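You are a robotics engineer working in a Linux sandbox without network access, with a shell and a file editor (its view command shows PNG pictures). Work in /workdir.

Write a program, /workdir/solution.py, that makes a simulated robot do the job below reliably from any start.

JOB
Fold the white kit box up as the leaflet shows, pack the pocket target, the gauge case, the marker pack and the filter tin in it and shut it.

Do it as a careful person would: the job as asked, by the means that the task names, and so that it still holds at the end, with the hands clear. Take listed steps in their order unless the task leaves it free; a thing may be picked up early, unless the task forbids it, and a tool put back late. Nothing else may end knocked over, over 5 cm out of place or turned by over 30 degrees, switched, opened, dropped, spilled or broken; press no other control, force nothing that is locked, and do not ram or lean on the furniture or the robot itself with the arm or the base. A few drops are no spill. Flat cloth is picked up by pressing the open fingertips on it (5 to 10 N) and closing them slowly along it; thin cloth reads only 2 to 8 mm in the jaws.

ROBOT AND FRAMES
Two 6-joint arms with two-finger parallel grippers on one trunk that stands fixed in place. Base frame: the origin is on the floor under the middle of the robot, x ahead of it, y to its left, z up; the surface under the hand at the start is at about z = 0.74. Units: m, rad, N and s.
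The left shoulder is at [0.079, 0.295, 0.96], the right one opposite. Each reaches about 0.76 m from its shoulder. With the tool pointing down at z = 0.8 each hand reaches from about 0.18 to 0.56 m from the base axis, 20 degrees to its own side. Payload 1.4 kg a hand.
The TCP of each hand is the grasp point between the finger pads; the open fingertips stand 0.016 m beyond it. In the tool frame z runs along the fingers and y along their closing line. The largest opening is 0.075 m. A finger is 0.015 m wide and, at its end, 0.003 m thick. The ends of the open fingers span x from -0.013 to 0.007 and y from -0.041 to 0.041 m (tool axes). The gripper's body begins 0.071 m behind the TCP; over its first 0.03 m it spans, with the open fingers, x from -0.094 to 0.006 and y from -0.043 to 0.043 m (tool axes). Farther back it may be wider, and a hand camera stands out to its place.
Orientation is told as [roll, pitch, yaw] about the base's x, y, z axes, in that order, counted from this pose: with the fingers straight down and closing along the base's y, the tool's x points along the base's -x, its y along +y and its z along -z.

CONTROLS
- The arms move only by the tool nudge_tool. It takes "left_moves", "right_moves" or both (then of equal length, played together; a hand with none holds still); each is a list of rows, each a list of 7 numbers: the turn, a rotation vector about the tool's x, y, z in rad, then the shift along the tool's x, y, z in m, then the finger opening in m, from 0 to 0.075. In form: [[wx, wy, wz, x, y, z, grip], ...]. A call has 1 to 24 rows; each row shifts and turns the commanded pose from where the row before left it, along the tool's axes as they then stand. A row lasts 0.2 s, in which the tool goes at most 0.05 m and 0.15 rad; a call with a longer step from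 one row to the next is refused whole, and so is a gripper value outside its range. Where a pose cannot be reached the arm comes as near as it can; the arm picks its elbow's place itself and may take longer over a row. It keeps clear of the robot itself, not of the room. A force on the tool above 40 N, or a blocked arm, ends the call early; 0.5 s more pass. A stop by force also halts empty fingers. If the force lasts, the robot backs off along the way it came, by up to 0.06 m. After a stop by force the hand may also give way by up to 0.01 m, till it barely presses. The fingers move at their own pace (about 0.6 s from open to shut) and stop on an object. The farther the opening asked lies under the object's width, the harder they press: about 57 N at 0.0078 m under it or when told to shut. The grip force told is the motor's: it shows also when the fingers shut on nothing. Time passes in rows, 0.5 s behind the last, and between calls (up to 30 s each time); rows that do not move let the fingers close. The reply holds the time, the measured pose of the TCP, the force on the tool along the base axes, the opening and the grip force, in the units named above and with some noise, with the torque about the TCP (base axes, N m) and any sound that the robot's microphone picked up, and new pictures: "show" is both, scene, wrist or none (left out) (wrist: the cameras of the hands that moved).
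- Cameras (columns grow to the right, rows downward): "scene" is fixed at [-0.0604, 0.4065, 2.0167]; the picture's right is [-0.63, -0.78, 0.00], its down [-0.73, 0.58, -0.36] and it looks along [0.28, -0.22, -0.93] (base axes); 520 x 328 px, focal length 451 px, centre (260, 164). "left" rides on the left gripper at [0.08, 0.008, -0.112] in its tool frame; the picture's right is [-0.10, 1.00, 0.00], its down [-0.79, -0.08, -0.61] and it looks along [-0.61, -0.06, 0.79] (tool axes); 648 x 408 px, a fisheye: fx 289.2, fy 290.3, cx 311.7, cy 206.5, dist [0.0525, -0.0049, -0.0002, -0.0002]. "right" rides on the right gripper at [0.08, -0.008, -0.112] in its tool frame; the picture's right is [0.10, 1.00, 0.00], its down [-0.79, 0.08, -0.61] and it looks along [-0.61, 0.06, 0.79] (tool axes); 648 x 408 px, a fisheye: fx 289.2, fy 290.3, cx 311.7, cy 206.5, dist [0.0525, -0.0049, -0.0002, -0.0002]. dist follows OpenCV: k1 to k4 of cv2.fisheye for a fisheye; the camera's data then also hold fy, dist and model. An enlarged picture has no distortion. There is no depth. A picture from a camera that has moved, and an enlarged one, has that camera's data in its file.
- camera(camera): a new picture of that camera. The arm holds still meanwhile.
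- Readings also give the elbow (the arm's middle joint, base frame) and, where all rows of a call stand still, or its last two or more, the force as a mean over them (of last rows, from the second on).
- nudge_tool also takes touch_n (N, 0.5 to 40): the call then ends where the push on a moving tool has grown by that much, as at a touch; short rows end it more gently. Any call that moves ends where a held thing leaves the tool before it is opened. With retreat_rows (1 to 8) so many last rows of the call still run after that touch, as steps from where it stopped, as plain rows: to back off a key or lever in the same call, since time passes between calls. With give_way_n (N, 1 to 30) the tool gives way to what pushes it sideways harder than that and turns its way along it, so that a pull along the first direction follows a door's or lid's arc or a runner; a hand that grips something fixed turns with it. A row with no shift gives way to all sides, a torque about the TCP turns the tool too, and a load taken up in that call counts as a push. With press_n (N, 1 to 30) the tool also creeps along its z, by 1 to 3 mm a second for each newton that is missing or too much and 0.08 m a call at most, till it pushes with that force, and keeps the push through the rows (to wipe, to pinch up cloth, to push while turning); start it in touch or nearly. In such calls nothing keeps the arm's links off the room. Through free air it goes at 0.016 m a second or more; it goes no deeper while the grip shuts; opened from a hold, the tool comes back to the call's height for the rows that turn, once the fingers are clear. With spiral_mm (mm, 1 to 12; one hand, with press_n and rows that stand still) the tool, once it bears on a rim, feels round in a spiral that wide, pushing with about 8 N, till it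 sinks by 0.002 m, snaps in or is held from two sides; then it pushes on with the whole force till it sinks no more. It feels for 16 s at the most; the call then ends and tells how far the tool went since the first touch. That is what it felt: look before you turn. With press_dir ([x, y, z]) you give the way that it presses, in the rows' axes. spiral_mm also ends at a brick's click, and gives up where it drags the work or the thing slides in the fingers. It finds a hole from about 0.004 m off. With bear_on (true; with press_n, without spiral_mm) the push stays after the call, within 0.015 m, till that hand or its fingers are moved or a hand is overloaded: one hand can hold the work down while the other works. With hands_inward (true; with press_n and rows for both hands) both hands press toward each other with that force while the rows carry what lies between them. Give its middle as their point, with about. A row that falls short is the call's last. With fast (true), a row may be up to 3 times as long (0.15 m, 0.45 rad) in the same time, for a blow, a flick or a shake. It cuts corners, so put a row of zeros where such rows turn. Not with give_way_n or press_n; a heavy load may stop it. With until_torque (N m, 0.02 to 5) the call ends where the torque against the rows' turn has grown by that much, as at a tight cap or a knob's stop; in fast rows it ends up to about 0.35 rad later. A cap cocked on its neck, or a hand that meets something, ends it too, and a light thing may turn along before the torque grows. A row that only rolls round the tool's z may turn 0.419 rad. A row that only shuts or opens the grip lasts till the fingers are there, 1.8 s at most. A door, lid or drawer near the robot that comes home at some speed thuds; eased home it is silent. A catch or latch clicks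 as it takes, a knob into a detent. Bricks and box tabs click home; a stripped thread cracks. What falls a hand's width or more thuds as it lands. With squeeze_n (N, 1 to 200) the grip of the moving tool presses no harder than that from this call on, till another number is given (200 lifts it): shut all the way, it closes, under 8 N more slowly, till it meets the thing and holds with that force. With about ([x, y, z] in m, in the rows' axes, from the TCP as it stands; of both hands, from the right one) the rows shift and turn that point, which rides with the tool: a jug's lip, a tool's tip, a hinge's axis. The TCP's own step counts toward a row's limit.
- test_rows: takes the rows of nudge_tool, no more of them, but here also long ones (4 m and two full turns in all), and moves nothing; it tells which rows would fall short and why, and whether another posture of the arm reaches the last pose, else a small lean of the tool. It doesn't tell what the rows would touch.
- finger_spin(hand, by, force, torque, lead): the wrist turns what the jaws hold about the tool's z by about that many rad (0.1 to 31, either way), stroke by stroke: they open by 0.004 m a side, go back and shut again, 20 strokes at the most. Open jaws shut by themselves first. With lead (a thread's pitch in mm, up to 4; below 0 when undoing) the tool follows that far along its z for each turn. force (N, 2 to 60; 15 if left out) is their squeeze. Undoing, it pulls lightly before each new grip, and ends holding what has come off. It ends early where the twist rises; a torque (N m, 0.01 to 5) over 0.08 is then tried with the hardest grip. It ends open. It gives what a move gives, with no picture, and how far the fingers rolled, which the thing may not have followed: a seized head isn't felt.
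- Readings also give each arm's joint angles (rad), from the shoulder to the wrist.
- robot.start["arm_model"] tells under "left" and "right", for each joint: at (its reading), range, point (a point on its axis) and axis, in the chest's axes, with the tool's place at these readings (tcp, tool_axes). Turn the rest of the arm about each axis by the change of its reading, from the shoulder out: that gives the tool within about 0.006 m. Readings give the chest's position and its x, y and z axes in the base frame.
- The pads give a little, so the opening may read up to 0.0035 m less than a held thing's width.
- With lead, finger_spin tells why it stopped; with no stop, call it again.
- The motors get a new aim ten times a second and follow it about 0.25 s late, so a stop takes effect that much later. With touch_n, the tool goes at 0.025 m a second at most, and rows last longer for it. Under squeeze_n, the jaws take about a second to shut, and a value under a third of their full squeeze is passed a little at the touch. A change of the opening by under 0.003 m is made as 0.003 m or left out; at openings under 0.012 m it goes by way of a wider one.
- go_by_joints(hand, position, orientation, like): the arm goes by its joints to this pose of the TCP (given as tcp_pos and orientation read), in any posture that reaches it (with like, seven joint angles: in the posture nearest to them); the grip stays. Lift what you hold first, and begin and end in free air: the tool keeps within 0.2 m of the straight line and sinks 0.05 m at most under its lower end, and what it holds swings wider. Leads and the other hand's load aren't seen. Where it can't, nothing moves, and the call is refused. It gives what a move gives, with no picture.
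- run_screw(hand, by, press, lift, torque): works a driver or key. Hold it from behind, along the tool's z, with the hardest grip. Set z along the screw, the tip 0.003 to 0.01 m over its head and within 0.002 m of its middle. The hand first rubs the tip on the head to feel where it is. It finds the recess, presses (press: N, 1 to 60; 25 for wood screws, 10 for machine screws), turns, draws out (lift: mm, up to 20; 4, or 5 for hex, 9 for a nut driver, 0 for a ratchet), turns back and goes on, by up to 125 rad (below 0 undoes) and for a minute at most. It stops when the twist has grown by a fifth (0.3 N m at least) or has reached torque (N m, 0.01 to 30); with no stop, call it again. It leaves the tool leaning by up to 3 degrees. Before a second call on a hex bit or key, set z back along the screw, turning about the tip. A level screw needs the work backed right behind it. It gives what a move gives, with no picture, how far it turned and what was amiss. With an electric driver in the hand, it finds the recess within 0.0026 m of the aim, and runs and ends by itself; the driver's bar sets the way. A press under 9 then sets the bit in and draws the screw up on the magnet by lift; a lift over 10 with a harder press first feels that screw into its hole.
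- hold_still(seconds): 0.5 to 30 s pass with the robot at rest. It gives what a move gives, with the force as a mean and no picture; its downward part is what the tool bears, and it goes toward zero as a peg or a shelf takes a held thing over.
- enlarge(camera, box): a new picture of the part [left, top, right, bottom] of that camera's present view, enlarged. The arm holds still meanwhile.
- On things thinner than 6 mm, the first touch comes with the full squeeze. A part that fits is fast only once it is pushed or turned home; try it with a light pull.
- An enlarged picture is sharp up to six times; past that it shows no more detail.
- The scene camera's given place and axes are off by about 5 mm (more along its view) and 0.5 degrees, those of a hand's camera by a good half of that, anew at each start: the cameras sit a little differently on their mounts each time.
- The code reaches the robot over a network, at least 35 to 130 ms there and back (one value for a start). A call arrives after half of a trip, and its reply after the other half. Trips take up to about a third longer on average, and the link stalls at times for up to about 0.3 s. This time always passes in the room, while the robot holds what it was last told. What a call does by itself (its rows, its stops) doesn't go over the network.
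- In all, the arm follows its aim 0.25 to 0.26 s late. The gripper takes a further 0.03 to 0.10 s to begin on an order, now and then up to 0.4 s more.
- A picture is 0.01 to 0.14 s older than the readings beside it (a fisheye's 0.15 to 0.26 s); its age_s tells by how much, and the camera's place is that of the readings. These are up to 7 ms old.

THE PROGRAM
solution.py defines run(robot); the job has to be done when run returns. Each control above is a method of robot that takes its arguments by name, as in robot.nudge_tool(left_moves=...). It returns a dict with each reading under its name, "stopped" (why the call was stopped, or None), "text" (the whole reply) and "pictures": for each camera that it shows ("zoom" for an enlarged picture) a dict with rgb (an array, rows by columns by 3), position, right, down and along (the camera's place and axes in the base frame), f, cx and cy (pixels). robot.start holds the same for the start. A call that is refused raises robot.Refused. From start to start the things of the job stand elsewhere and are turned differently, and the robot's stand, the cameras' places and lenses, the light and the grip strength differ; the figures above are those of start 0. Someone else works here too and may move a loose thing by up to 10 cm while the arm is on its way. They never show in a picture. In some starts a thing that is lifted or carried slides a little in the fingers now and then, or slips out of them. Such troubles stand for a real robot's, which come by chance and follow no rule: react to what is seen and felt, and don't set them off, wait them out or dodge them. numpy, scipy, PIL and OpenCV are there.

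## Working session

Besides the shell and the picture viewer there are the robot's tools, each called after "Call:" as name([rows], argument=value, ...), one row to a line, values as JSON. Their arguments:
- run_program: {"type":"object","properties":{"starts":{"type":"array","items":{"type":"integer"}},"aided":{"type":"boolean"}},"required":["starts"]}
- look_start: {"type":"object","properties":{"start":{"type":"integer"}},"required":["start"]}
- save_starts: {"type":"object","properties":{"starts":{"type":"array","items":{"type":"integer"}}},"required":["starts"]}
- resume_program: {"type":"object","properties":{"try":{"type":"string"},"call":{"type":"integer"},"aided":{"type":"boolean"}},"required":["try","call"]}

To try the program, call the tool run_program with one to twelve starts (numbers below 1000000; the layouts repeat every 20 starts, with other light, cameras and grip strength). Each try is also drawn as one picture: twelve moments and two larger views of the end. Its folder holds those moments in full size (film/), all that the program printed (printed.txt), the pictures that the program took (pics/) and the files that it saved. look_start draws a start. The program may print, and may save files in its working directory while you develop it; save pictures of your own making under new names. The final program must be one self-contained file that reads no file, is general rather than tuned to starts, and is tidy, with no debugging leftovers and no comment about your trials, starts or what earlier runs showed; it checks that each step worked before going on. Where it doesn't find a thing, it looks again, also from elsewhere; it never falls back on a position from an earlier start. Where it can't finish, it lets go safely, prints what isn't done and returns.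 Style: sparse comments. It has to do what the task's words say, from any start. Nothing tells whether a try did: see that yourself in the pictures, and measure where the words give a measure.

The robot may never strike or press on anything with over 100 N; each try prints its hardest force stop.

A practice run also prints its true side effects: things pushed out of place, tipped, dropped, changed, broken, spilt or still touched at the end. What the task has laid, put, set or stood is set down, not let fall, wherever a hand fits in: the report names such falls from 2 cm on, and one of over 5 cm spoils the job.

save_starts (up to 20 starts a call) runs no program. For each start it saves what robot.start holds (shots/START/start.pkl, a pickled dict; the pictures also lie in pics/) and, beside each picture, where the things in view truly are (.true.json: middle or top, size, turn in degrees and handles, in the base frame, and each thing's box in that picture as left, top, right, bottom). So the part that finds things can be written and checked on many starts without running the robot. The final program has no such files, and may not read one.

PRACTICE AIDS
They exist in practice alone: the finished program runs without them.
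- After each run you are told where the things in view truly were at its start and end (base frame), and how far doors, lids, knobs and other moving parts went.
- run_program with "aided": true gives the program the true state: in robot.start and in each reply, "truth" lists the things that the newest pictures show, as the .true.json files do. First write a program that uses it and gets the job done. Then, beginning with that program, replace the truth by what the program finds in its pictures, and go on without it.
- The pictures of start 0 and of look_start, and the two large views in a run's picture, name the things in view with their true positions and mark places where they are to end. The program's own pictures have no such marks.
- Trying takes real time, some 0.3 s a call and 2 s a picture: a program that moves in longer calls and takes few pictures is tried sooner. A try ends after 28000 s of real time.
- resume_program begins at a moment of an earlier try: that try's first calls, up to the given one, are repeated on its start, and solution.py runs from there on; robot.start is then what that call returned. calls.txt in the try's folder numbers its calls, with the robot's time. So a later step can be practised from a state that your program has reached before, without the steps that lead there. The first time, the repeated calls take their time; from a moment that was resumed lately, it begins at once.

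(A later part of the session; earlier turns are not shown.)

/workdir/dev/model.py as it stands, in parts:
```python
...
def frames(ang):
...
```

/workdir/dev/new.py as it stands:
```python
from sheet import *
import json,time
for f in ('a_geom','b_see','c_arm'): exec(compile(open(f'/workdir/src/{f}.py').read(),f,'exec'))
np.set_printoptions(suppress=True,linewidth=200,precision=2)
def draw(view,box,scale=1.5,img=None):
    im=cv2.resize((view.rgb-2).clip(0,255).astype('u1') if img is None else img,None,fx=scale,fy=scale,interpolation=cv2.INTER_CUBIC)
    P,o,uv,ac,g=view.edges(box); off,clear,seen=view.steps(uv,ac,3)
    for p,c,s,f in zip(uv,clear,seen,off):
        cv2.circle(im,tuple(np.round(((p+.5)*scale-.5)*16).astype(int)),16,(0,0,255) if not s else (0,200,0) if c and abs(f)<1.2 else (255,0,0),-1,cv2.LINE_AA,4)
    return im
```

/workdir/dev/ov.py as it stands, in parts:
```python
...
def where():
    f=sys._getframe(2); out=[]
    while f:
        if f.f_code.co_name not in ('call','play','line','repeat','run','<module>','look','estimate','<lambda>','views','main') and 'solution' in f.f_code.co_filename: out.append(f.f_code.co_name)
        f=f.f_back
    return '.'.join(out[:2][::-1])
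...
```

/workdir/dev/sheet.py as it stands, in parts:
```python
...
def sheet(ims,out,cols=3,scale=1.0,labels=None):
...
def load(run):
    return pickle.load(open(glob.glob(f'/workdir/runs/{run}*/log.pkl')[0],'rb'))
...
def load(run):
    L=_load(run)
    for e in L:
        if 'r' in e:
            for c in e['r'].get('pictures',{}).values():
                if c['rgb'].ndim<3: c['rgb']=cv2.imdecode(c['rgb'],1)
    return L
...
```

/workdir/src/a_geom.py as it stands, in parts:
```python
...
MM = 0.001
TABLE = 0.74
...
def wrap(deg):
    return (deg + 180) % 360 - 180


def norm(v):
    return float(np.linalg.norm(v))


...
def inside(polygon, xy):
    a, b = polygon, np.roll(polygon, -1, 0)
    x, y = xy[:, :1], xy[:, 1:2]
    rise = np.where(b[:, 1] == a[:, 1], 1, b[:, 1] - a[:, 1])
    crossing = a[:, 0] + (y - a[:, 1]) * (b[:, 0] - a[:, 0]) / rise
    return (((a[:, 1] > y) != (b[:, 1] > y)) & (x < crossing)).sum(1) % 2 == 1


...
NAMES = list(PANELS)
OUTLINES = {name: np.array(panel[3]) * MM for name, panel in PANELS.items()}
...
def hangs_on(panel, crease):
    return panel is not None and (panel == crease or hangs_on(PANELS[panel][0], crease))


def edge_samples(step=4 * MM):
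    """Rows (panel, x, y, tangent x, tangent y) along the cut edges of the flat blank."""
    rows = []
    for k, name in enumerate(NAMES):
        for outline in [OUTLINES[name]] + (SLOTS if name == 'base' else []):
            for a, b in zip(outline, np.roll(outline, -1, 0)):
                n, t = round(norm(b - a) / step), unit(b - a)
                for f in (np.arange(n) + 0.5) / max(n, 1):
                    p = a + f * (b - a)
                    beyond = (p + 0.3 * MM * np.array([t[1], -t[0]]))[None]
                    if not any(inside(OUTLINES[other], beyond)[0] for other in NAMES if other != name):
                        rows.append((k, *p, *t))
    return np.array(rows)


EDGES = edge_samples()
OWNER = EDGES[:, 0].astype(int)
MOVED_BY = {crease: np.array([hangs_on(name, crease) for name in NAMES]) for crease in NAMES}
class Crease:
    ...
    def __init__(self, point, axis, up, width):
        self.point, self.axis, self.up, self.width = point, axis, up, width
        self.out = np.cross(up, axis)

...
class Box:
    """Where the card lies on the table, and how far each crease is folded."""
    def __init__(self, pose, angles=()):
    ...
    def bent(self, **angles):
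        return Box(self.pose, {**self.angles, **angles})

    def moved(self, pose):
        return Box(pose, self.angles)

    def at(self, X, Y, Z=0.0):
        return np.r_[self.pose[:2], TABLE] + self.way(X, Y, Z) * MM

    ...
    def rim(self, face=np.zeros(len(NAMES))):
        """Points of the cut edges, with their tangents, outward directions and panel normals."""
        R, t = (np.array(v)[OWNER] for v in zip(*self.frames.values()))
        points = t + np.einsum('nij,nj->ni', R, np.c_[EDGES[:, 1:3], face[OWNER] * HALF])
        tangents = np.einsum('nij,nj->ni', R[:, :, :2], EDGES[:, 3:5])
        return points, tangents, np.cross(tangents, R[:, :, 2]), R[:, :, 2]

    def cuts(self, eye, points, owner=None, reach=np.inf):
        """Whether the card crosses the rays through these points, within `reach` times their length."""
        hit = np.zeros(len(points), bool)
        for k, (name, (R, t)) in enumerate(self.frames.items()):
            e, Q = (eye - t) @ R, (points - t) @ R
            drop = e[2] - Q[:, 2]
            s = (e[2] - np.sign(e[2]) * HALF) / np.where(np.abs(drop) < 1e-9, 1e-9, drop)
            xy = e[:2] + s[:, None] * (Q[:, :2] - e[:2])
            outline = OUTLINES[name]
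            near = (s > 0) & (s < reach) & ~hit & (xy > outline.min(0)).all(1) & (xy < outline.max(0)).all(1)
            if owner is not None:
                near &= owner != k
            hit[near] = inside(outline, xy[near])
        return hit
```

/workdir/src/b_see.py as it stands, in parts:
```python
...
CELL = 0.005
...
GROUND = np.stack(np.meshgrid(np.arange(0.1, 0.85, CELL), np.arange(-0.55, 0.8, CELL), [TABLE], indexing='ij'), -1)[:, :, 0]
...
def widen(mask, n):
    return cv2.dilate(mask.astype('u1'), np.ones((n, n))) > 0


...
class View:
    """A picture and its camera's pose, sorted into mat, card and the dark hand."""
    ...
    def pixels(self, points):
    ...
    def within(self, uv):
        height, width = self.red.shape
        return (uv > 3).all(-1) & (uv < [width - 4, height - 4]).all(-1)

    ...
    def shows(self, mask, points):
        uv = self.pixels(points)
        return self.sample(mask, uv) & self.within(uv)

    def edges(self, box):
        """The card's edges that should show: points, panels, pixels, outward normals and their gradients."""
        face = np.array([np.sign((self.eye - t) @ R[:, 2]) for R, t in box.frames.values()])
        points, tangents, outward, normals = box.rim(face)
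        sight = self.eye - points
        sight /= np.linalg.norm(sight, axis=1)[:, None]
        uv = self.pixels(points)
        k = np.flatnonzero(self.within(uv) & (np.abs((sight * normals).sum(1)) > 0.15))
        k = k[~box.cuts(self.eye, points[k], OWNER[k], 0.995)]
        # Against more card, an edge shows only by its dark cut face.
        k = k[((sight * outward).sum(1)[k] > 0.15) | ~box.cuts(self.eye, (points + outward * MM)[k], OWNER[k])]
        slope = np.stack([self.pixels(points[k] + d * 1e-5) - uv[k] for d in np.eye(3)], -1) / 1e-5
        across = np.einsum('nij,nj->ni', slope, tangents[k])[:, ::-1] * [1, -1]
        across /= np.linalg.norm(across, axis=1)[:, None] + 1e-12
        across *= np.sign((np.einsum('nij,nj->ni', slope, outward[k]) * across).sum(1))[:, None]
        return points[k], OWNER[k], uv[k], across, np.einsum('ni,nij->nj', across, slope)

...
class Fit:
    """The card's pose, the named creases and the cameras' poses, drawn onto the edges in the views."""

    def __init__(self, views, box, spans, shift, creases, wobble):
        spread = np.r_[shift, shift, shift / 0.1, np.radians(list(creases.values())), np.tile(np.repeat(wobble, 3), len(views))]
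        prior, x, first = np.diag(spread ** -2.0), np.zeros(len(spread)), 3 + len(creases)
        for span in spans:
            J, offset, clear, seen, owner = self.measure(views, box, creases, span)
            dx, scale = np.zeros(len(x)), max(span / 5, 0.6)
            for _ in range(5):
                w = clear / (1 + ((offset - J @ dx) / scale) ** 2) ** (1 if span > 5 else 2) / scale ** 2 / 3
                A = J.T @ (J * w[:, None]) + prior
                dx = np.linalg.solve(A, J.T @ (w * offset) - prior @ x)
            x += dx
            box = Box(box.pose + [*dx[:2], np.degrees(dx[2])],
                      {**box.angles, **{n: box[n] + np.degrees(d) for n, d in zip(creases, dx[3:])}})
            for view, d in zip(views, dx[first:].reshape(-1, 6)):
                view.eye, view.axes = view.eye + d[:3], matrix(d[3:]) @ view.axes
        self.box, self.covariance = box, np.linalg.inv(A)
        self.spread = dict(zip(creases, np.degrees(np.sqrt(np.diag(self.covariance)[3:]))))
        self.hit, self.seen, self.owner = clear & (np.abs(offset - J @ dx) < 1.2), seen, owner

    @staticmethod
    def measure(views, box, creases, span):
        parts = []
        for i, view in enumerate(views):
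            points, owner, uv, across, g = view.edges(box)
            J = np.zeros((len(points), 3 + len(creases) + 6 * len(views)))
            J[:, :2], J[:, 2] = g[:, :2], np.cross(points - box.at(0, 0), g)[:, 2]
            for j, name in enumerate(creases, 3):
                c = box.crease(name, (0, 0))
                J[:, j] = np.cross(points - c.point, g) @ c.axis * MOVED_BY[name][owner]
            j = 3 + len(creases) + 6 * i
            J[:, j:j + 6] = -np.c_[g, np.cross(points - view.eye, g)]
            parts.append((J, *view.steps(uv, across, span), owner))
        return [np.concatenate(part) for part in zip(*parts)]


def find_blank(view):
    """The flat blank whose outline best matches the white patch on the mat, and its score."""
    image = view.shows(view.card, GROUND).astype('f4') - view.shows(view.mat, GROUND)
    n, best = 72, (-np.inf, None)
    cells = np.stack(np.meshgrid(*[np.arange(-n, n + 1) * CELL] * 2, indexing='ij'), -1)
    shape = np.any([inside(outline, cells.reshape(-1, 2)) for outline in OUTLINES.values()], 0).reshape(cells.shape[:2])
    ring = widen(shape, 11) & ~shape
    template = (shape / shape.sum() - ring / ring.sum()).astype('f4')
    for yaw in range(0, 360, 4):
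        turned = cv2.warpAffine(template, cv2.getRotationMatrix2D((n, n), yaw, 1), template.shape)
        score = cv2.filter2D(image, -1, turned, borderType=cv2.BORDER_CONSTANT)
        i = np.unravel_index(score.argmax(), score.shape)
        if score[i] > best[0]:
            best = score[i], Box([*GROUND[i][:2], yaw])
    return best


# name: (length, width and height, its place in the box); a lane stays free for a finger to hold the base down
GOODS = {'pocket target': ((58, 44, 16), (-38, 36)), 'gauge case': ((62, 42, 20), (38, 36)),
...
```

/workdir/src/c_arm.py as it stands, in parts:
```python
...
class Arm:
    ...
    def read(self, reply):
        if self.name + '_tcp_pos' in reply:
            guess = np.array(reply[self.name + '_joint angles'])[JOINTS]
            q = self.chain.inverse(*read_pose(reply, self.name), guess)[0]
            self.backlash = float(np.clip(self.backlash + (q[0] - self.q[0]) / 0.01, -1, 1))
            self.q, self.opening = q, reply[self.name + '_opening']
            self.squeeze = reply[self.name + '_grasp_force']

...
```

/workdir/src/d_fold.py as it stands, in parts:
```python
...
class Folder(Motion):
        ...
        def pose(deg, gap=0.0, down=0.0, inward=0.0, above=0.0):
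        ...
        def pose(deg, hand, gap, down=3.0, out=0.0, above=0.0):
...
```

```bash
cd /workdir/runs; awk '($1+0>=383 && $1+0<=496)' 100_start6/say.txt | grep -vE "view.swing.*/0   $|swing   $" | cut -c1-190
```

```text
  384 press.swing R[-1 -0 91] e[-1 -0 -2] F[0 -0 0] w[-0 0 -0] o0.0/45   
  385 hold.press R[-5 -4 3] e[-5 -4 -3] F[0 -0 -11] w[-1 1 -0] o0.0/44   
  387 lift_lid.swing L[-1 329 74] e[-1 -1 0] F[0 -0 -0] w[0 0 -0] o34.7/0   
  388 back.lift_lid L[-1 305 23] e[-1 -0 -1] F[-0 0 1] w[-0 0 0] o11.9/0   
  389 back.lift_lid L[-1 306 23] e[-1 1 -2] F[-0 0 1] w[0 0 0] o2.0/58 flap=72  
  391 back.lift_lid L[-1 60 232] e[-1 8 -0] F[-1 -3 5] w[1 1 0] o2.0/58 back=89 lid=5 bearR=90  
  392 lift_lid.wait   
  393 back.lift_lid L[-0 210 190] e[-0 1 -3] F[-1 -0 1] w[1 0 -0] o2.0/58 flap=49 lid=2 back=52  
  394 back.lift_lid L[-0 209 191] e[-0 -0 -2] F[-0 -0 1] w[0 0 -0] o49.5/0 back=40 lid=-0  
  395 back.lift_lid L[-22 202 225] e[-1 1 -1] F[-0 -0 0] w[-0 0 0] o49.5/0   
  399 park.rise R[-3 -4 5] e[2 0 3] F[0 0 -7] w[0 -0 -0] o0.0/44   
  400 park.rise R[-37 -42 122] e[1 -1 0] F[-0 -0 1] w[0 -0 -0] o0.0/45   
  402 park.swing R[-114 -314 190] e[-1 0 0] F[0 0 -0] w[-0 0 0] o0.0/44   
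  404 park.swing L[-101 437 230] e[-2 0 -0] F[0 -0 1] w[0 0 0] o74.5/0 BOX[396 82 2] back=37  
  410 reach_for.swing R[40 -268 88] e[0 -0 -1] F[-0 -0 0] w[-0 0 -0] o59.9/0   
  411 put.reach_for R[42 -267 75] e[2 0 1] F[-0 -0 0] w[0 -0 -0] o59.9/0   
  412 put.reach_for R[40 -267 38] e[0 -0 0] F[0 -0 -0] w[0 -0 -0] o59.9/0   
  413 pack.put R[40 -268 8] e[0 -0 -1] F[-0 -0 0] w[-0 0 -0] o59.9/0   
  414 put.set_grip R[39 -268 7] e[-1 -1 -3] F[-1 -0 2] w[0 0 -0] o43.6/23 pocke[443 -187 752 -90 0]  
  415 pack.put R[-40 33 63] e[-2 -3 -5] F[-0 -0 3] w[-0 1 -0] o43.6/23 pocke[355 111 809 -88 1]  
  416 pack.put R[-39 33 5] e[-1 -3 -3] F[-0 -1 3] w[-0 0 -0] o43.6/23 pocke[355 112 751 -88 0]  
  417 put.set_grip R[-39 33 5] e[-1 -3 -4] F[-0 -0 3] w[-0 0 -0] o55.4/0   
  418 pack.put R[-38 33 82] e[0 -3 -1] F[-1 -0 3] w[-0 -0 -0] o55.4/0   
  422 reach_for.swing R[39 -343 90] e[1 0 1] F[0 -0 -0] w[0 -0 0] o58.0/0   
  423 put.reach_for R[39 -344 75] e[1 -1 1] F[-0 0 -0] w[-0 -0 -0] o58.0/0   
  424 put.reach_for R[38 -344 38] e[-0 -0 0] F[-0 0 0] w[-0 -0 -0] o58.0/0   
  425 pack.put R[38 -344 9] e[0 -1 -1] F[-0 0 1] w[-0 -0 -0] o58.0/0   
  426 put.set_grip R[37 -343 8] e[-0 -0 -2] F[-1 -0 2] w[0 -0 -0] o41.8/23 gauge[443 -262 754 -89 0]  
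  427 pack.put R[34 32 59] e[-4 -4 -9] F[0 -0 2] w[-1 1 -0] o41.8/23 gauge[428 112 806 -88 2]  
  428 pack.put R[37 35 6] e[-1 -1 -3] F[0 -0 0] w[-0 0 -0] o41.8/23 gauge[431 116 753 -88 0]  
  429 put.set_grip R[37 33 6] e[-1 -3 -2] F[0 0 -0] w[-1 0 -0] o53.6/0   
  430 pack.put R[39 33 84] e[1 -3 1] F[-0 0 0] w[-0 -0 -0] o53.8/0   
  434 reach_for.swing R[143 -270 86] e[-0 -0 -4] F[-1 -0 2] w[-0 0 -0] o59.8/0   
  435 put.reach_for R[144 -270 73] e[-0 -0 -2] F[-0 -0 1] w[0 0 -0] o59.8/0   
  436 put.reach_for R[143 -270 35] e[-1 -1 -2] F[-1 -0 2] w[0 -0 -0] o59.8/0   
  437 pack.put R[143 -270 8] e[-1 -0 -2] F[-1 -0 2] w[0 -0 -0] o59.8/0   
  438 put.set_grip R[143 -270 7] e[-1 -0 -2] F[-1 -0 2] w[0 0 -0] o43.4/21 marke[547 -186 753 -90 0]  
  439 pack.put R[-51 -31 65] e[-1 -3 -3] F[-0 -0 2] w[-0 0 -0] o43.4/21 marke[345 47 812 -88 0]  
  440 pack.put R[-51 -29 6] e[-1 -1 -3] F[-0 -0 2] w[-0 0 0] o43.4/21 marke[346 48 753 -88 0]  
  441 put.set_grip R[-50 -30 5] e[-0 -2 -3] F[-0 -0 1] w[-0 0 -0] o55.4/0   
  442 pack.put R[-50 -31 82] e[0 -3 -1] F[-0 0 1] w[-0 0 -0] o55.4/0   
  446 reach_for.swing R[142 -346 87] e[0 0 -2] F[-0 -0 1] w[0 0 -0] o61.0/0   
  447 put.reach_for R[141 -345 72] e[-1 1 -2] F[-0 -0 1] w[0 0 0] o61.0/0   
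  448 put.reach_for R[141 -346 35] e[-0 0 -2] F[-0 -0 0] w[0 0 -0] o61.0/0   
  449 pack.put R[141 -346 7] e[-1 0 -2] F[-0 -0 1] w[0 0 -0] o61.0/0   
  450 put.set_grip R[142 -345 7] e[-0 0 -2] F[-0 -0 1] w[0 0 -0] o44.1/22   
  451 pack.put R[48 -30 63] e[-2 -2 -5] F[-0 -0 1] w[-0 1 -0] o44.1/22 filte[444 51 811 -88 1]  
  452 pack.put R[48 -30 5] e[-2 -2 -3] F[-0 -0 1] w[-0 0 -0] o44.1/22 filte[444 52 753 -88 0]  
  453 put.set_grip R[49 -31 5] e[-1 -3 -3] F[-0 -0 1] w[-0 0 -0] o56.2/0   
  454 pack.put R[51 -30 83] e[1 -2 -1] F[-0 0 1] w[-0 0 -0] o56.2/0   
  460 press.swing R[-9 -2 89] e[-1 1 -1] F[0 -0 1] w[-0 0 -0] o0.0/41   
  461 lower_lid.press R[-12 -9 2] e[-4 -6 -2] F[0 1 -8] w[-2 1 -1] o0.0/41   
  463 lower_lid.swing L[0 283 98] e[0 -0 -1] F[-0 0 1] w[-0 0 0] o0.0/44   
  464 lid.lower_lid L[-0 257 77] e[-0 -0 -1] F[0 0 -0] w[-0 0 0] o0.0/44   
  465 lid.lower_lid L[-0 25 166] e[-0 2 -3] F[0 -2 -1] w[0 1 0] o0.0/44 lid=29 back=90  
  466 lid.lower_lid R[-2 -150 83] e[-2 0 -2] F[0 0 -0] w[0 0 0] o0.0/40 pocke[355 110 751 -88 0] gauge[430 114 753 -87 0] marke[346 46 752 -88 0]  
  468 lower_lid.swing R[-2 -152 84] e[-2 -2 -2] F[0 0 0] w[-0 1 -0] o0.0/40   
  469 lid.lower_lid L[0 -18 91] e[0 -3 1] F[-0 0 -1] w[-1 0 -0] o0.0/44 lid=69  
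  470 lid.tuck_flap R[0 -121 85] e[0 -1 -1] F[-0 -0 0] w[-0 0 -0] o0.0/40   
  471 lid.tuck_flap L[0 -19 91] e[0 -3 1] F[-0 0 -1] w[-1 0 -0] o0.0/44 R[-0 -98 77] e[-0 -4 -5] F[-1 1 1] w[-1 0 -0] o0.0/40 flap=61  
  472 lid.tuck_flap L[-0 -19 91] e[-0 -3 1] F[-0 -1 -1] w[-1 0 -0] o0.0/44 R[-0 -90 70] e[-1 -9 -11] F[-1 4 1] w[-2 1 -1] o0.0/41 flap=77  
  473 lid.tuck_flap L[-1 -19 91] e[-1 -4 1] F[-0 -1 -1] w[-1 0 -0] o0.0/44 R[-1 -80 66] e[-1 -12 -17] F[-2 3 6] w[-3 1 -1] o0.0/40 flap=93  
  474 lid.tuck_flap L[-1 -19 91] e[-1 -4 1] F[-0 -1 -1] w[-1 0 -0] o0.0/44 R[-3 -62 73] e[-4 -2 -14] F[-1 1 7] w[-2 1 0] o0.0/41 flap=122  
  475 lid.tuck_flap L[-1 -20 91] e[-1 -4 2] F[-0 -1 -1] w[-1 0 -0] o0.0/44 R[-4 -62 81] e[-7 6 -6] F[-0 1 4] w[-0 1 1] o0.0/41 flap=126  
  476 lid.tuck_flap L[-1 -20 91] e[-1 -4 2] F[-0 -1 -1] w[-1 0 -0] o0.0/44 R[-3 -65 81] e[-9 10 -2] F[0 1 4] w[1 1 2] o0.0/41 flap=120  
  477 lid.tuck_flap L[-1 -19 90] e[-1 -3 1] F[-0 -1 -2] w[-1 -0 -0] o0.0/44 R[-1 -68 81] e[-9 12 2] F[1 2 2] w[1 1 2] o0.0/41 flap=114  
  478 lid.tuck_flap L[-1 -19 90] e[-1 -3 1] F[-0 -1 -2] w[-1 -0 -0] o0.0/44 R[1 -68 79] e[-8 14 4] F[1 1 2] w[2 1 2] o0.0/40 flap=110 lid=73  
  479 lid.tuck_flap L[-1 -21 81] e[-1 -3 -0] F[-1 -1 -1] w[-1 -0 -0] o0.0/44 R[2 -71 67] e[-6 15 6] F[0 1 2] w[2 0 2] o0.0/41 flap=104 lid=80  
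  480 lid.tuck_flap L[-1 -22 82] e[-1 -3 -1] F[-1 -1 -0] w[-1 0 -0] o0.0/44 R[2 -71 67] e[-4 17 8] F[0 1 1] w[3 -0 2] o0.0/41   
  481 lid.tuck_flap L[-1 -22 82] e[-1 -4 -1] F[-1 -0 -0] w[-1 0 -0] o0.0/45 R[2 -71 66] e[-2 19 10] F[0 1 1] w[3 -1 2] o0.0/40   
  482 lid.tuck_flap L[-3 -25 76] e[-3 -4 -1] F[-1 -0 0] w[-1 0 -0] o0.0/44 R[3 -74 56] e[-0 19 11] F[-0 1 1] w[3 -1 2] o0.0/41 flap=99 lid=83  
  483 lid.tuck_flap L[-3 -25 76] e[-3 -4 -1] F[-1 -0 -0] w[-1 0 -1] o0.0/44 R[2 -74 55] e[1 20 12] F[-0 0 1] w[4 -2 2] o0.0/41   
  484 lid.tuck_flap L[-8 -23 59] e[-8 -1 -7] F[-1 1 -0] w[0 1 -1] o0.0/44 R[2 -79 54] e[2 19 13] F[-0 0 -0] w[4 -2 2] o0.0/41 flap=89 lid=90  
  485 lid.tuck_flap R[-1 -124 73] e[-1 1 -2] F[-0 -0 0] w[-0 0 0] o0.0/41   
  486 lid.tuck_flap L[-10 -18 49] e[-10 5 -10] F[-0 1 -1] w[1 2 0] o0.0/44 lid=95 flap=85 back=88  
  487 lid.tuck_flap L[-10 -18 48] e[-10 5 -5] F[1 -0 -6] w[1 2 0] o0.0/44   
  488 lid.rise L[-10 -20 49] e[-0 -2 2] F[-0 1 -3] w[-1 -0 -0] o0.0/43 lid=93 flap=88 back=90  
  489 lid.rise L[-42 10 120] e[-0 -0 -2] F[-0 0 1] w[0 0 -0] o0.0/44 flap=86  
  491 park.swing L[-88 421 229] e[-1 -0 -1] F[0 -0 1] w[0 0 -0] o0.0/45   
  492 view.swing R[-28 -50 210] e[0 -1 -3] F[0 0 -0] w[-0 1 -0] o74.3/0 back=88  
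  496 park.swing R[-129 -325 190] e[-1 0 -0] F[0 -0 0] w[-0 0 0] o74.3/0   
```

View /workdir/runs/100_start6/film.png

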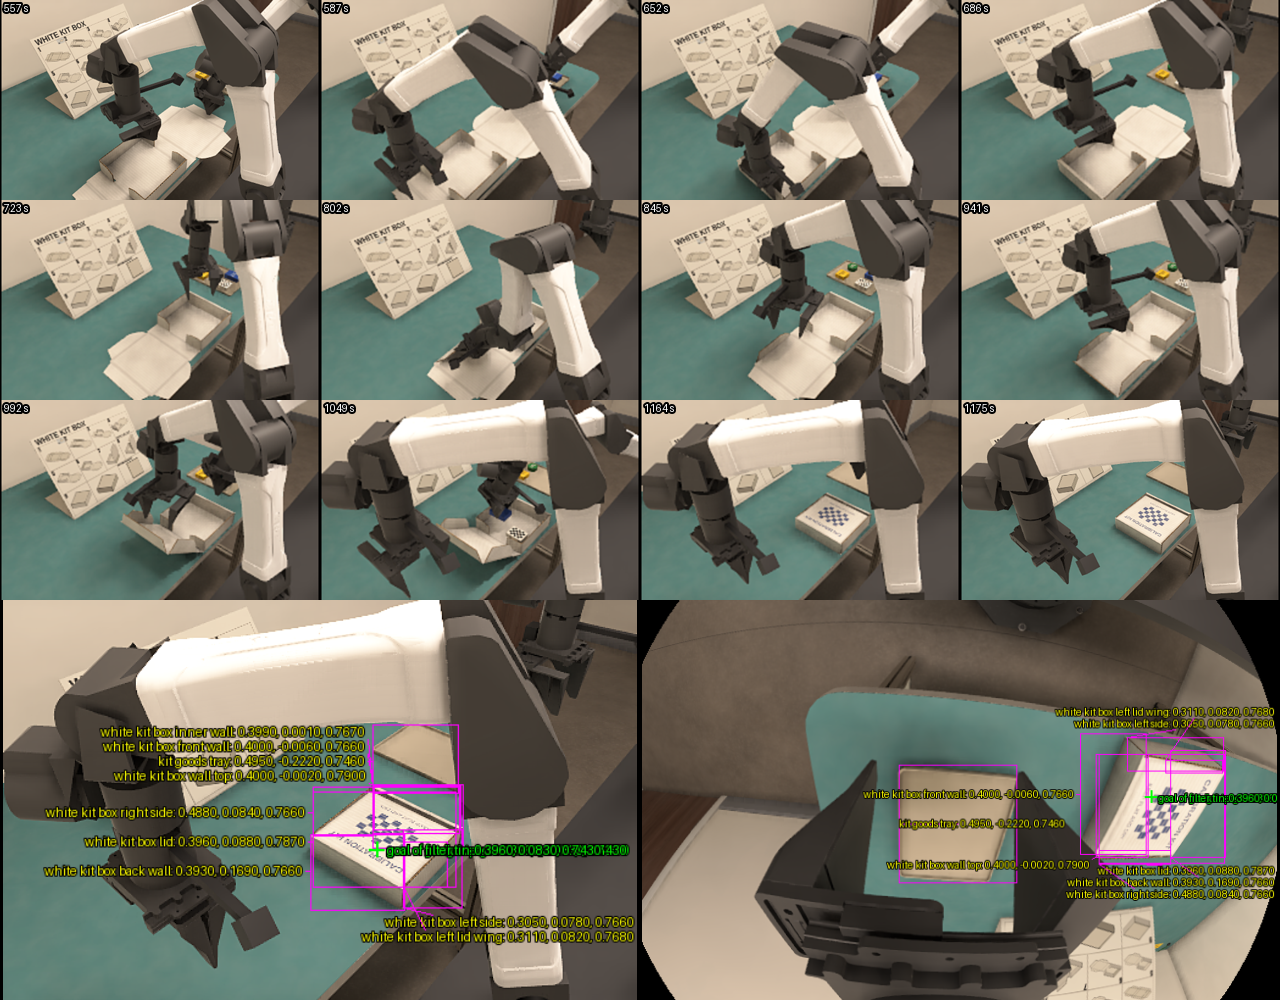

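```bash
cd /workdir/dev; cat sheet.py; cat > data.py <<'E'
from new import *
import pickle,glob
def looks(pat):
    for d in sorted(glob.glob(f'/workdir/runs/{pat}')):
        try: L=pickle.load(open(d+'/log.pkl','rb'))
        except Exception: continue
        for e in L:
            if e['tag']=='look' and e['T']['box'] is not None:
                e['run']=d.split('/')[-1]; e['views']=[L[i] for i in e['ids']]; e['true']=Box(e['T']['box']+e['T']['boff'],e['T']['ang']); yield e
def mkview(v):
    pic={**v['pic'],'rgb':cv2.imdecode(v['pic']['rgb'],1)}; w=View(pic,v['eye'].copy(),v['axes'].copy()); w.raw=pic['rgb']; return w
E
cat > t21.py <<'E'
from data import *
want={('099_start6',245),('099_start6',270),('100_start6',407),('100_start6',494)}
rows=[]
for e in list(looks('099*'))+list(looks('100*')):
    if (e['run'],e['n']) in want:
        rows.append(np.hstack([mkview(v).raw for v in e['views']]+[np.zeros((408,648,3),'u1')]*(3-len(e['views']))))
cv2.imwrite('/tmp/a.png',np.vstack(rows)[...,::-1])
E
./py t21.py
```

```text
import sys,glob,pickle,numpy as np,cv2
def sheet(ims,out,cols=3,scale=1.0,labels=None):
    ims=[cv2.resize(i,None,fx=scale,fy=scale,interpolation=cv2.INTER_AREA) if scale!=1 else i.copy() for i in ims]
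    H=max(i.shape[0] for i in ims);W=max(i.shape[1] for i in ims)
    S=np.zeros((H*((len(ims)+cols-1)//cols),W*cols,3),np.uint8)
    for k,i in enumerate(ims):
        i=np.ascontiguousarray(i)
        cv2.putText(i,str(labels[k] if labels else k),(4,16),0,0.55,(255,0,0),2)
        S[k//cols*H:k//cols*H+i.shape[0],k%cols*W:k%cols*W+i.shape[1]]=i
    cv2.imwrite(out,S[:,:,::-1])
def load(run):
    return pickle.load(open(glob.glob(f'/workdir/runs/{run}*/log.pkl')[0],'rb'))
_load=load
def load(run):
    L=_load(run)
    for e in L:
        if 'r' in e:
            for c in e['r'].get('pictures',{}).values():
                if c['rgb'].ndim<3: c['rgb']=cv2.imdecode(c['rgb'],1)
    return L
def pics(L):
    return [(e.get('n',0),h,c) for e in L if 'r' in e for h,c in e['r'].get('pictures',{}).items()]
```

View /tmp/a.png

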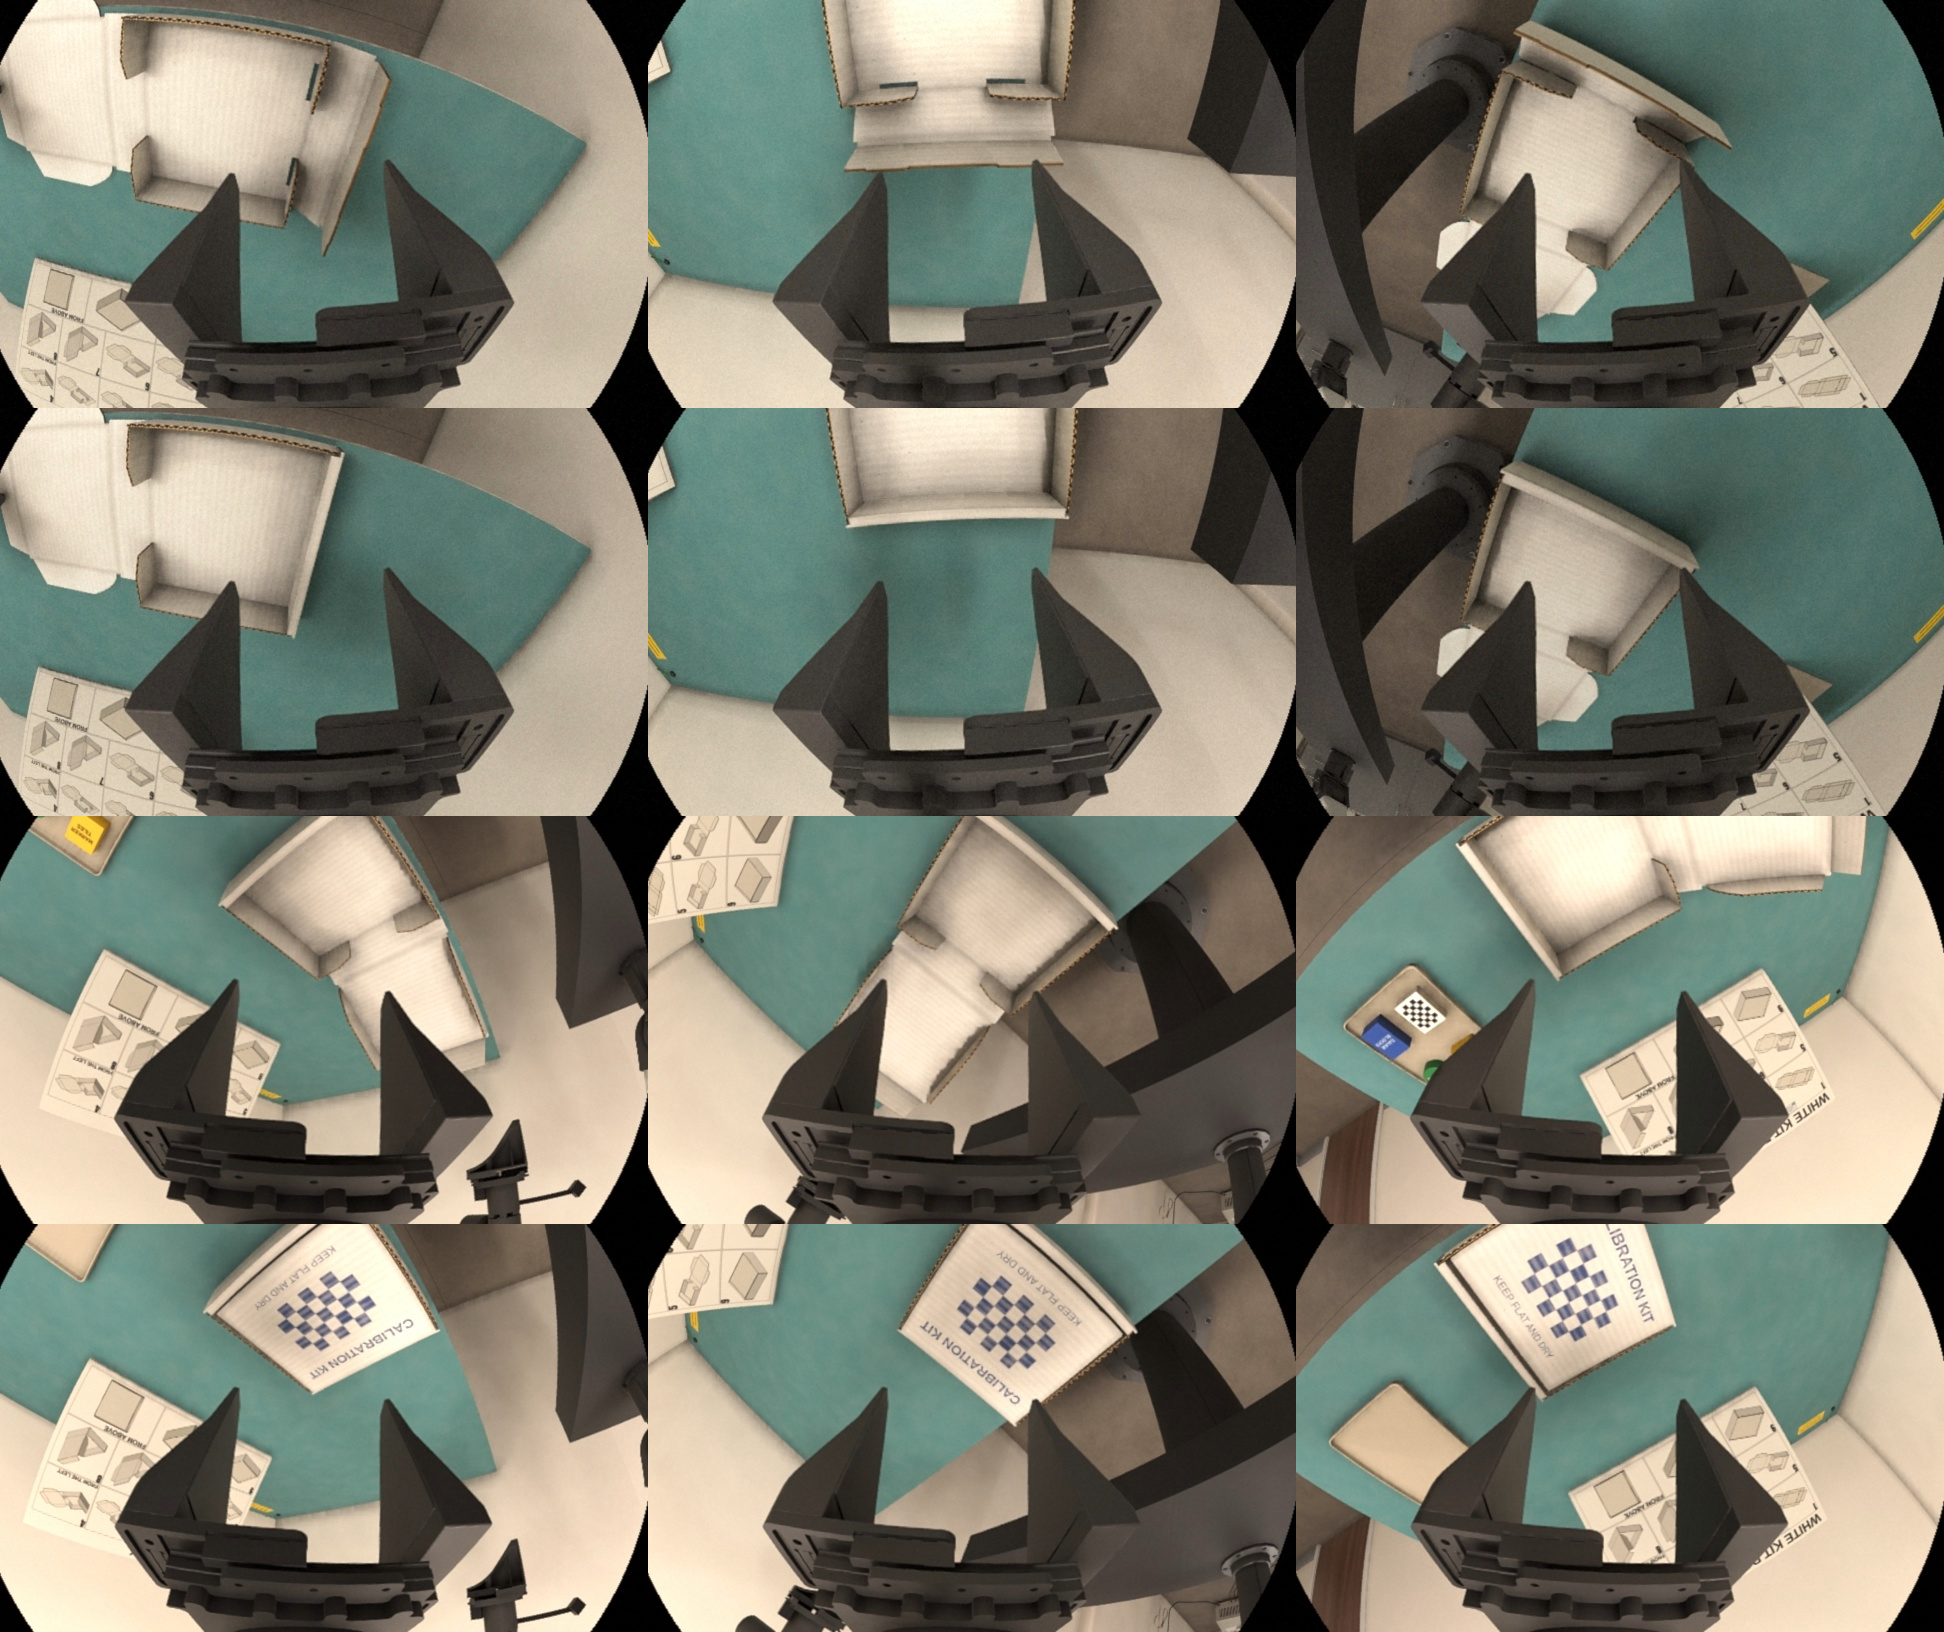

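```bash
cd /workdir/src; python3 - <<'E'
p='a_geom.py'; s=open(p).read()
def rep(a,b):
    global s
    assert s.count(a)==1,a
    s=s.replace(a,b)
rep('''"""Rows (panel, x, y, tangent x, tangent y) along the cut edges of the flat blank."""''',
    '''"""Rows (panel, x, y, tangent x, tangent y, is it cut or a crease) round the panels of the flat blank."""''')
rep('''                    if not any(inside(OUTLINES[other], beyond)[0] for other in NAMES if other != name):
                        rows.append((k, *p, *t))''','''                    joined = any(inside(OUTLINES[other], beyond)[0] for other in NAMES if other != name)
                    rows.append((k, *p, *t, not joined))''')
rep("OWNER = EDGES[:, 0].astype(int)","OWNER, CUT = EDGES[:, 0].astype(int), EDGES[:, 5] > 0")
rep('''"""Points of the cut edges, with''','''"""Points of the panels' edges, with''')
rep('''    def cuts(self''','''    def shadow(self, eye, panels, cell, n):
        """What these panels hide of the table from the eye, on a grid round the base's middle."""
        shape = np.zeros((2 * n + 1,) * 2, 'u1')
        for name in panels:
            R, t = self.frames[name]
            rays = t + OUTLINES[name] @ R[:, :2].T - eye
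            corners = eye + rays * (eye[2] - TABLE) / np.maximum(-rays[:, 2:], 0.02) - self.at(0, 0)
            cv2.fillPoly(shape, [np.round((corners[:, 1::-1] / cell + n) * 16).astype('i4')], 1, shift=4)
        return shape > 0

    def cuts(self''')
open(p,'w').write(s)

p='b_see.py'; s=open(p).read()
rep('''    def edges(self, box):
        """The card's edges that should show: points, panels, pixels, outward normals and their gradients."""''','''    def edges(self, box, panels=NAMES):
        """The panels' edges that should show: points, panels, pixels, outward normals and their gradients."""''')
rep("k = np.flatnonzero(self.within(uv) & (np.abs((sight * normals).sum(1)) > 0.15))",
    "k = np.flatnonzero(np.isin(NAMES, panels)[OWNER] & self.within(uv) & (np.abs((sight * normals).sum(1)) > 0.15))")
rep("k = k[((sight * outward).sum(1)[k] > 0.15) | ~box.cuts(self.eye, (points + outward * MM)[k], OWNER[k])]",
    "k = k[CUT[k] & ((sight * outward).sum(1)[k] > 0.15) | ~box.cuts(self.eye, (points + outward * 3 * MM)[k], OWNER[k])]")
rep("def __init__(self, views, box, spans, shift, creases, wobble):","def __init__(self, views, box, spans, shift, creases, wobble, panels=NAMES):")
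rep("self.measure(views, box, creases, span)","self.measure(views, box, creases, span, panels)")
rep("def measure(views, box, creases, span):","def measure(views, box, creases, span, panels):")
rep("view.edges(box)\n","view.edges(box, panels)\n")
a=s.index('def find_blank'); b=s.index('# name: (length')
s=s[:a]+'''def locate(views, box, loose, reach, turns):
    """The box shifted and turned to where its firm panels best match the white patch on the mat."""
    images = [view.shows(view.card, GROUND).astype('f4') - view.shows(view.mat, GROUND) for view in views]
    near, best = np.linalg.norm(GROUND - box.at(0, 0), axis=-1) < reach, (-np.inf, None)
    for turn in turns:
        turned, score = box.moved(box.pose + [0, 0, turn]), 0
        swept = [turned] + [turned.bent(**dict.fromkeys(loose, deg)) for deg in (0, 50, 100) if loose]
        for view, image in zip(views, images):
            shape = turned.shadow(view.eye, firm(loose), CELL, 76)
            ring = widen(shape, 9) & ~np.any([other.shadow(view.eye, NAMES, CELL, 76) for other in swept], 0)
            score = score + cv2.filter2D(image, -1, shape.astype('f4') - ring, borderType=cv2.BORDER_CONSTANT)
        i = np.unravel_index(np.where(near, score, -np.inf).argmax(), score.shape)
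        if score[i] > best[0]:
            best = score[i], box.moved([*GROUND[i][:2], turned.pose[2]])
    return best[1]


def firm(loose):
    return [name for name in NAMES if not any(hangs_on(name, crease) for crease in loose)]


'''+s[b:]
open(p,'w').write(s)
E
cd ../dev; cat > t22.py <<'E'
from data import *
def cre(e): return e['args'][0]
seen=0
for e in looks(sys.argv[1]):
    V=[mkview(v) for v in e['views']]; t=e['true']; prior=Box(*e['prior']); t0=time.time()
    rng=np.random.default_rng(e['n']); prior=prior.moved(t.pose+rng.uniform(-1,1,3)*[.03,.03,8])
    b=locate(V,prior,cre(e),.06,np.arange(-12,13,3)); t1=time.time()
    f=Fit(V,b,(14,8,4,3),.01,{},(.001,.003),firm(cre(e))); t2=time.time()
    d=lambda b:np.r_[(b.pose-t.pose)[:2]*1e3,wrap(b.pose[2]-t.pose[2])].round(1)
    print(e['run'][:3],e['n'],cre(e),d(b),d(f.box),f.hit.sum(),f.seen.sum(),f'{t1-t0:.1f} {t2-t1:.1f}')
E
./py t22.py '098_start6' | awk 'NR%2' | head -24; ./py t22.py '099*'|head -8;  ./py t22.py '100*' | tail -9
```

```text
098 27 () [ 0.1 -0.1 -0.1] [ 0.5 -0.8  0.2] 854 861 0.2 0.1
098 48 ('sideR', 'fearR', 'bearR') [-2.9 -3.1  0.2] [ 0.2 -0.4 -0. ] 737 747 0.3 0.1
098 79 ('sideR', 'fearR', 'bearR') [-0.9 -3.1  0.8] [ 0.8  0.4 -0. ] 679 684 0.2 0.1
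098 102 ('sideL', 'fearL', 'bearL') [ 3.1  1.9 -0.8] [ 0.5  1.  -0. ] 563 625 0.2 0.1
098 127 ('sideL', 'fearL', 'bearL') [ 4.1 -1.1 -0.2] [-0.1  0.2  0.3] 578 646 0.3 0.1
098 152 ('sideL',) [ 4.1 -0.1 -1.2] [0.7 1.  0.1] 609 673 0.3 0.1
098 171 ('fearL', 'sideL') [ 0.1 -1.1  0.7] [0.6 0.2 0.3] 657 721 0.2 0.1
098 187 ('bearR', 'sideR') [ 5.1 -1.1  0.1] [1.1 0.8 0.4] 654 706 0.3 0.1
098 213 ('bearL', 'sideL') [ 1.1 -1.1  1.5] [0.8 0.8 0.6] 554 631 0.3 0.1
098 227 ('front', 'top', 'inner') [1.1 3.9 0.8] [0.9 1.3 0.6] 432 575 0.2 0.1
098 269 ('front', 'top', 'inner') [ 5.1  7.9 -1.1] [0.6 1.4 0.4] 346 587 0.3 0.1
098 329 ('front', 'top', 'inner') [ 2.1 21.9  1. ] [ 1.   1.3 -0.3] 346 437 0.3 0.1
098 388 ('front', 'top', 'inner') [ 8.1 11.9 -1.3] [ 1.7  2.  -0.1] 321 414 0.3 0.1
098 448 ('front', 'top', 'inner') [ 6.1 21.9 -1. ] [ 1.   1.5 -0.2] 342 446 0.3 0.1
098 501 ('front', 'top', 'inner') [-8.9 22.9  1.7] [ 1.1  1.7 -0.1] 320 418 0.3 0.1
099 216 ('front', 'top', 'inner') [-3.9  3.9  0.6] [1.3 0.5 0.5] 476 580 0.2 0.1
099 227 ('front', 'top', 'inner') [1.1 3.9 0.8] [1.1 0.3 0.4] 465 587 0.3 0.1
099 245 ('front', 'top', 'inner') [ 4.1  3.9 -0.2] [1.2 0.4 0.2] 414 557 0.3 0.1
099 270 ('front', 'top', 'inner') [-0.9 -1.1 -0.3] [ 0.8  4.2 -0.1] 345 585 0.2 0.1
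099 277 ('sideR',) [ 4.1  3.9 -1. ] [0.8 1.  0.1] 465 546 0.2 0.1
099 291 ('sideR',) [6.1 0.9 0.9] [-0.1 -0.3  0.2] 400 506 0.3 0.1
099 294 ('wingR',) [ 1.1  0.9 -0.8] [0.3 1.2 0.2] 390 457 0.3 0.1
099 305 ('wingR',) [-3.9  1.9 -0.9] [-0.6  2.   0.3] 378 455 0.3 0.1
100 353 ('wingL',) [0.1 5.9 0.8] [-0.6  1.5  0.1] 471 544 0.3 0.1
100 364 ('flap',) [5.1 0.9 1.1] [-0.1  1.8  0.1] 433 560 0.3 0.1
100 376 ('flap',) [-4.9 -1.1 -0.5] [-0.9  1.7 -0.2] 420 562 0.3 0.1
100 379 ('sideR',) [ 0.1 -1.1 -0. ] [-0.9  0.2 -0.1] 319 468 0.3 0.1
100 382 ('back', 'lid', 'flap') [-4.9 58.9  5.2] [-0.8 68.9 -0.1] 96 276 0.2 0.1
100 398 ('back', 'lid', 'flap') [-5.9 51.9  5.3] [-4.6 49.1  1.8] 27 226 0.3 0.1
100 407 ('back', 'lid') [6.1 9.9 1.7] [ 0.7  3.4 -0. ] 202 358 0.2 0.1
100 458 ('back', 'lid', 'flap') [1.1 3.9 2.4] [ 1.7  3.  -0.1] 183 346 0.2 0.1
100 494 ('back', 'lid', 'flap') [-3.9  0.9  1.4] [-2.6  7.7  0.1] 238 362 0.3 0.1
```

```bash
cd /workdir/dev; cat > t23.py <<'E'
from data import *
want={('099_start6',245):0,('099_start6',270):1,('100_start6',376):0,('100_start6',407):1}
ims=[]
for e in list(looks('099*'))+list(looks('100*')):
    if (e['run'],e['n']) in want:
        V=[mkview(v) for v in e['views']]; t=e['true']; f=Fit(V,t,(4,3,2),.002,{},(.001,.003)); print(f.hit.sum(),f.seen.sum(),(f.box.pose-t.pose)*[1e3,1e3,1])
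        v=V[want[e['run'],e['n']]]; im=draw(v,f.box,2.4,v.raw); uv=v.pixels(t.at(0,0))*2.4; x=int(np.clip(uv[0]-450,0,im.shape[1]-900)); ims.append(im[:660,x:x+900])
sheet(ims,'/tmp/a.png',2)
E
./py t23.py
```

```text
682 841 [ 0.9  -0.52  0.19]
478 614 [0.29 0.74 0.04]
565 706 [-0.84  1.42 -0.18]
402 614 [ 0.54  2.29 -0.05]
```

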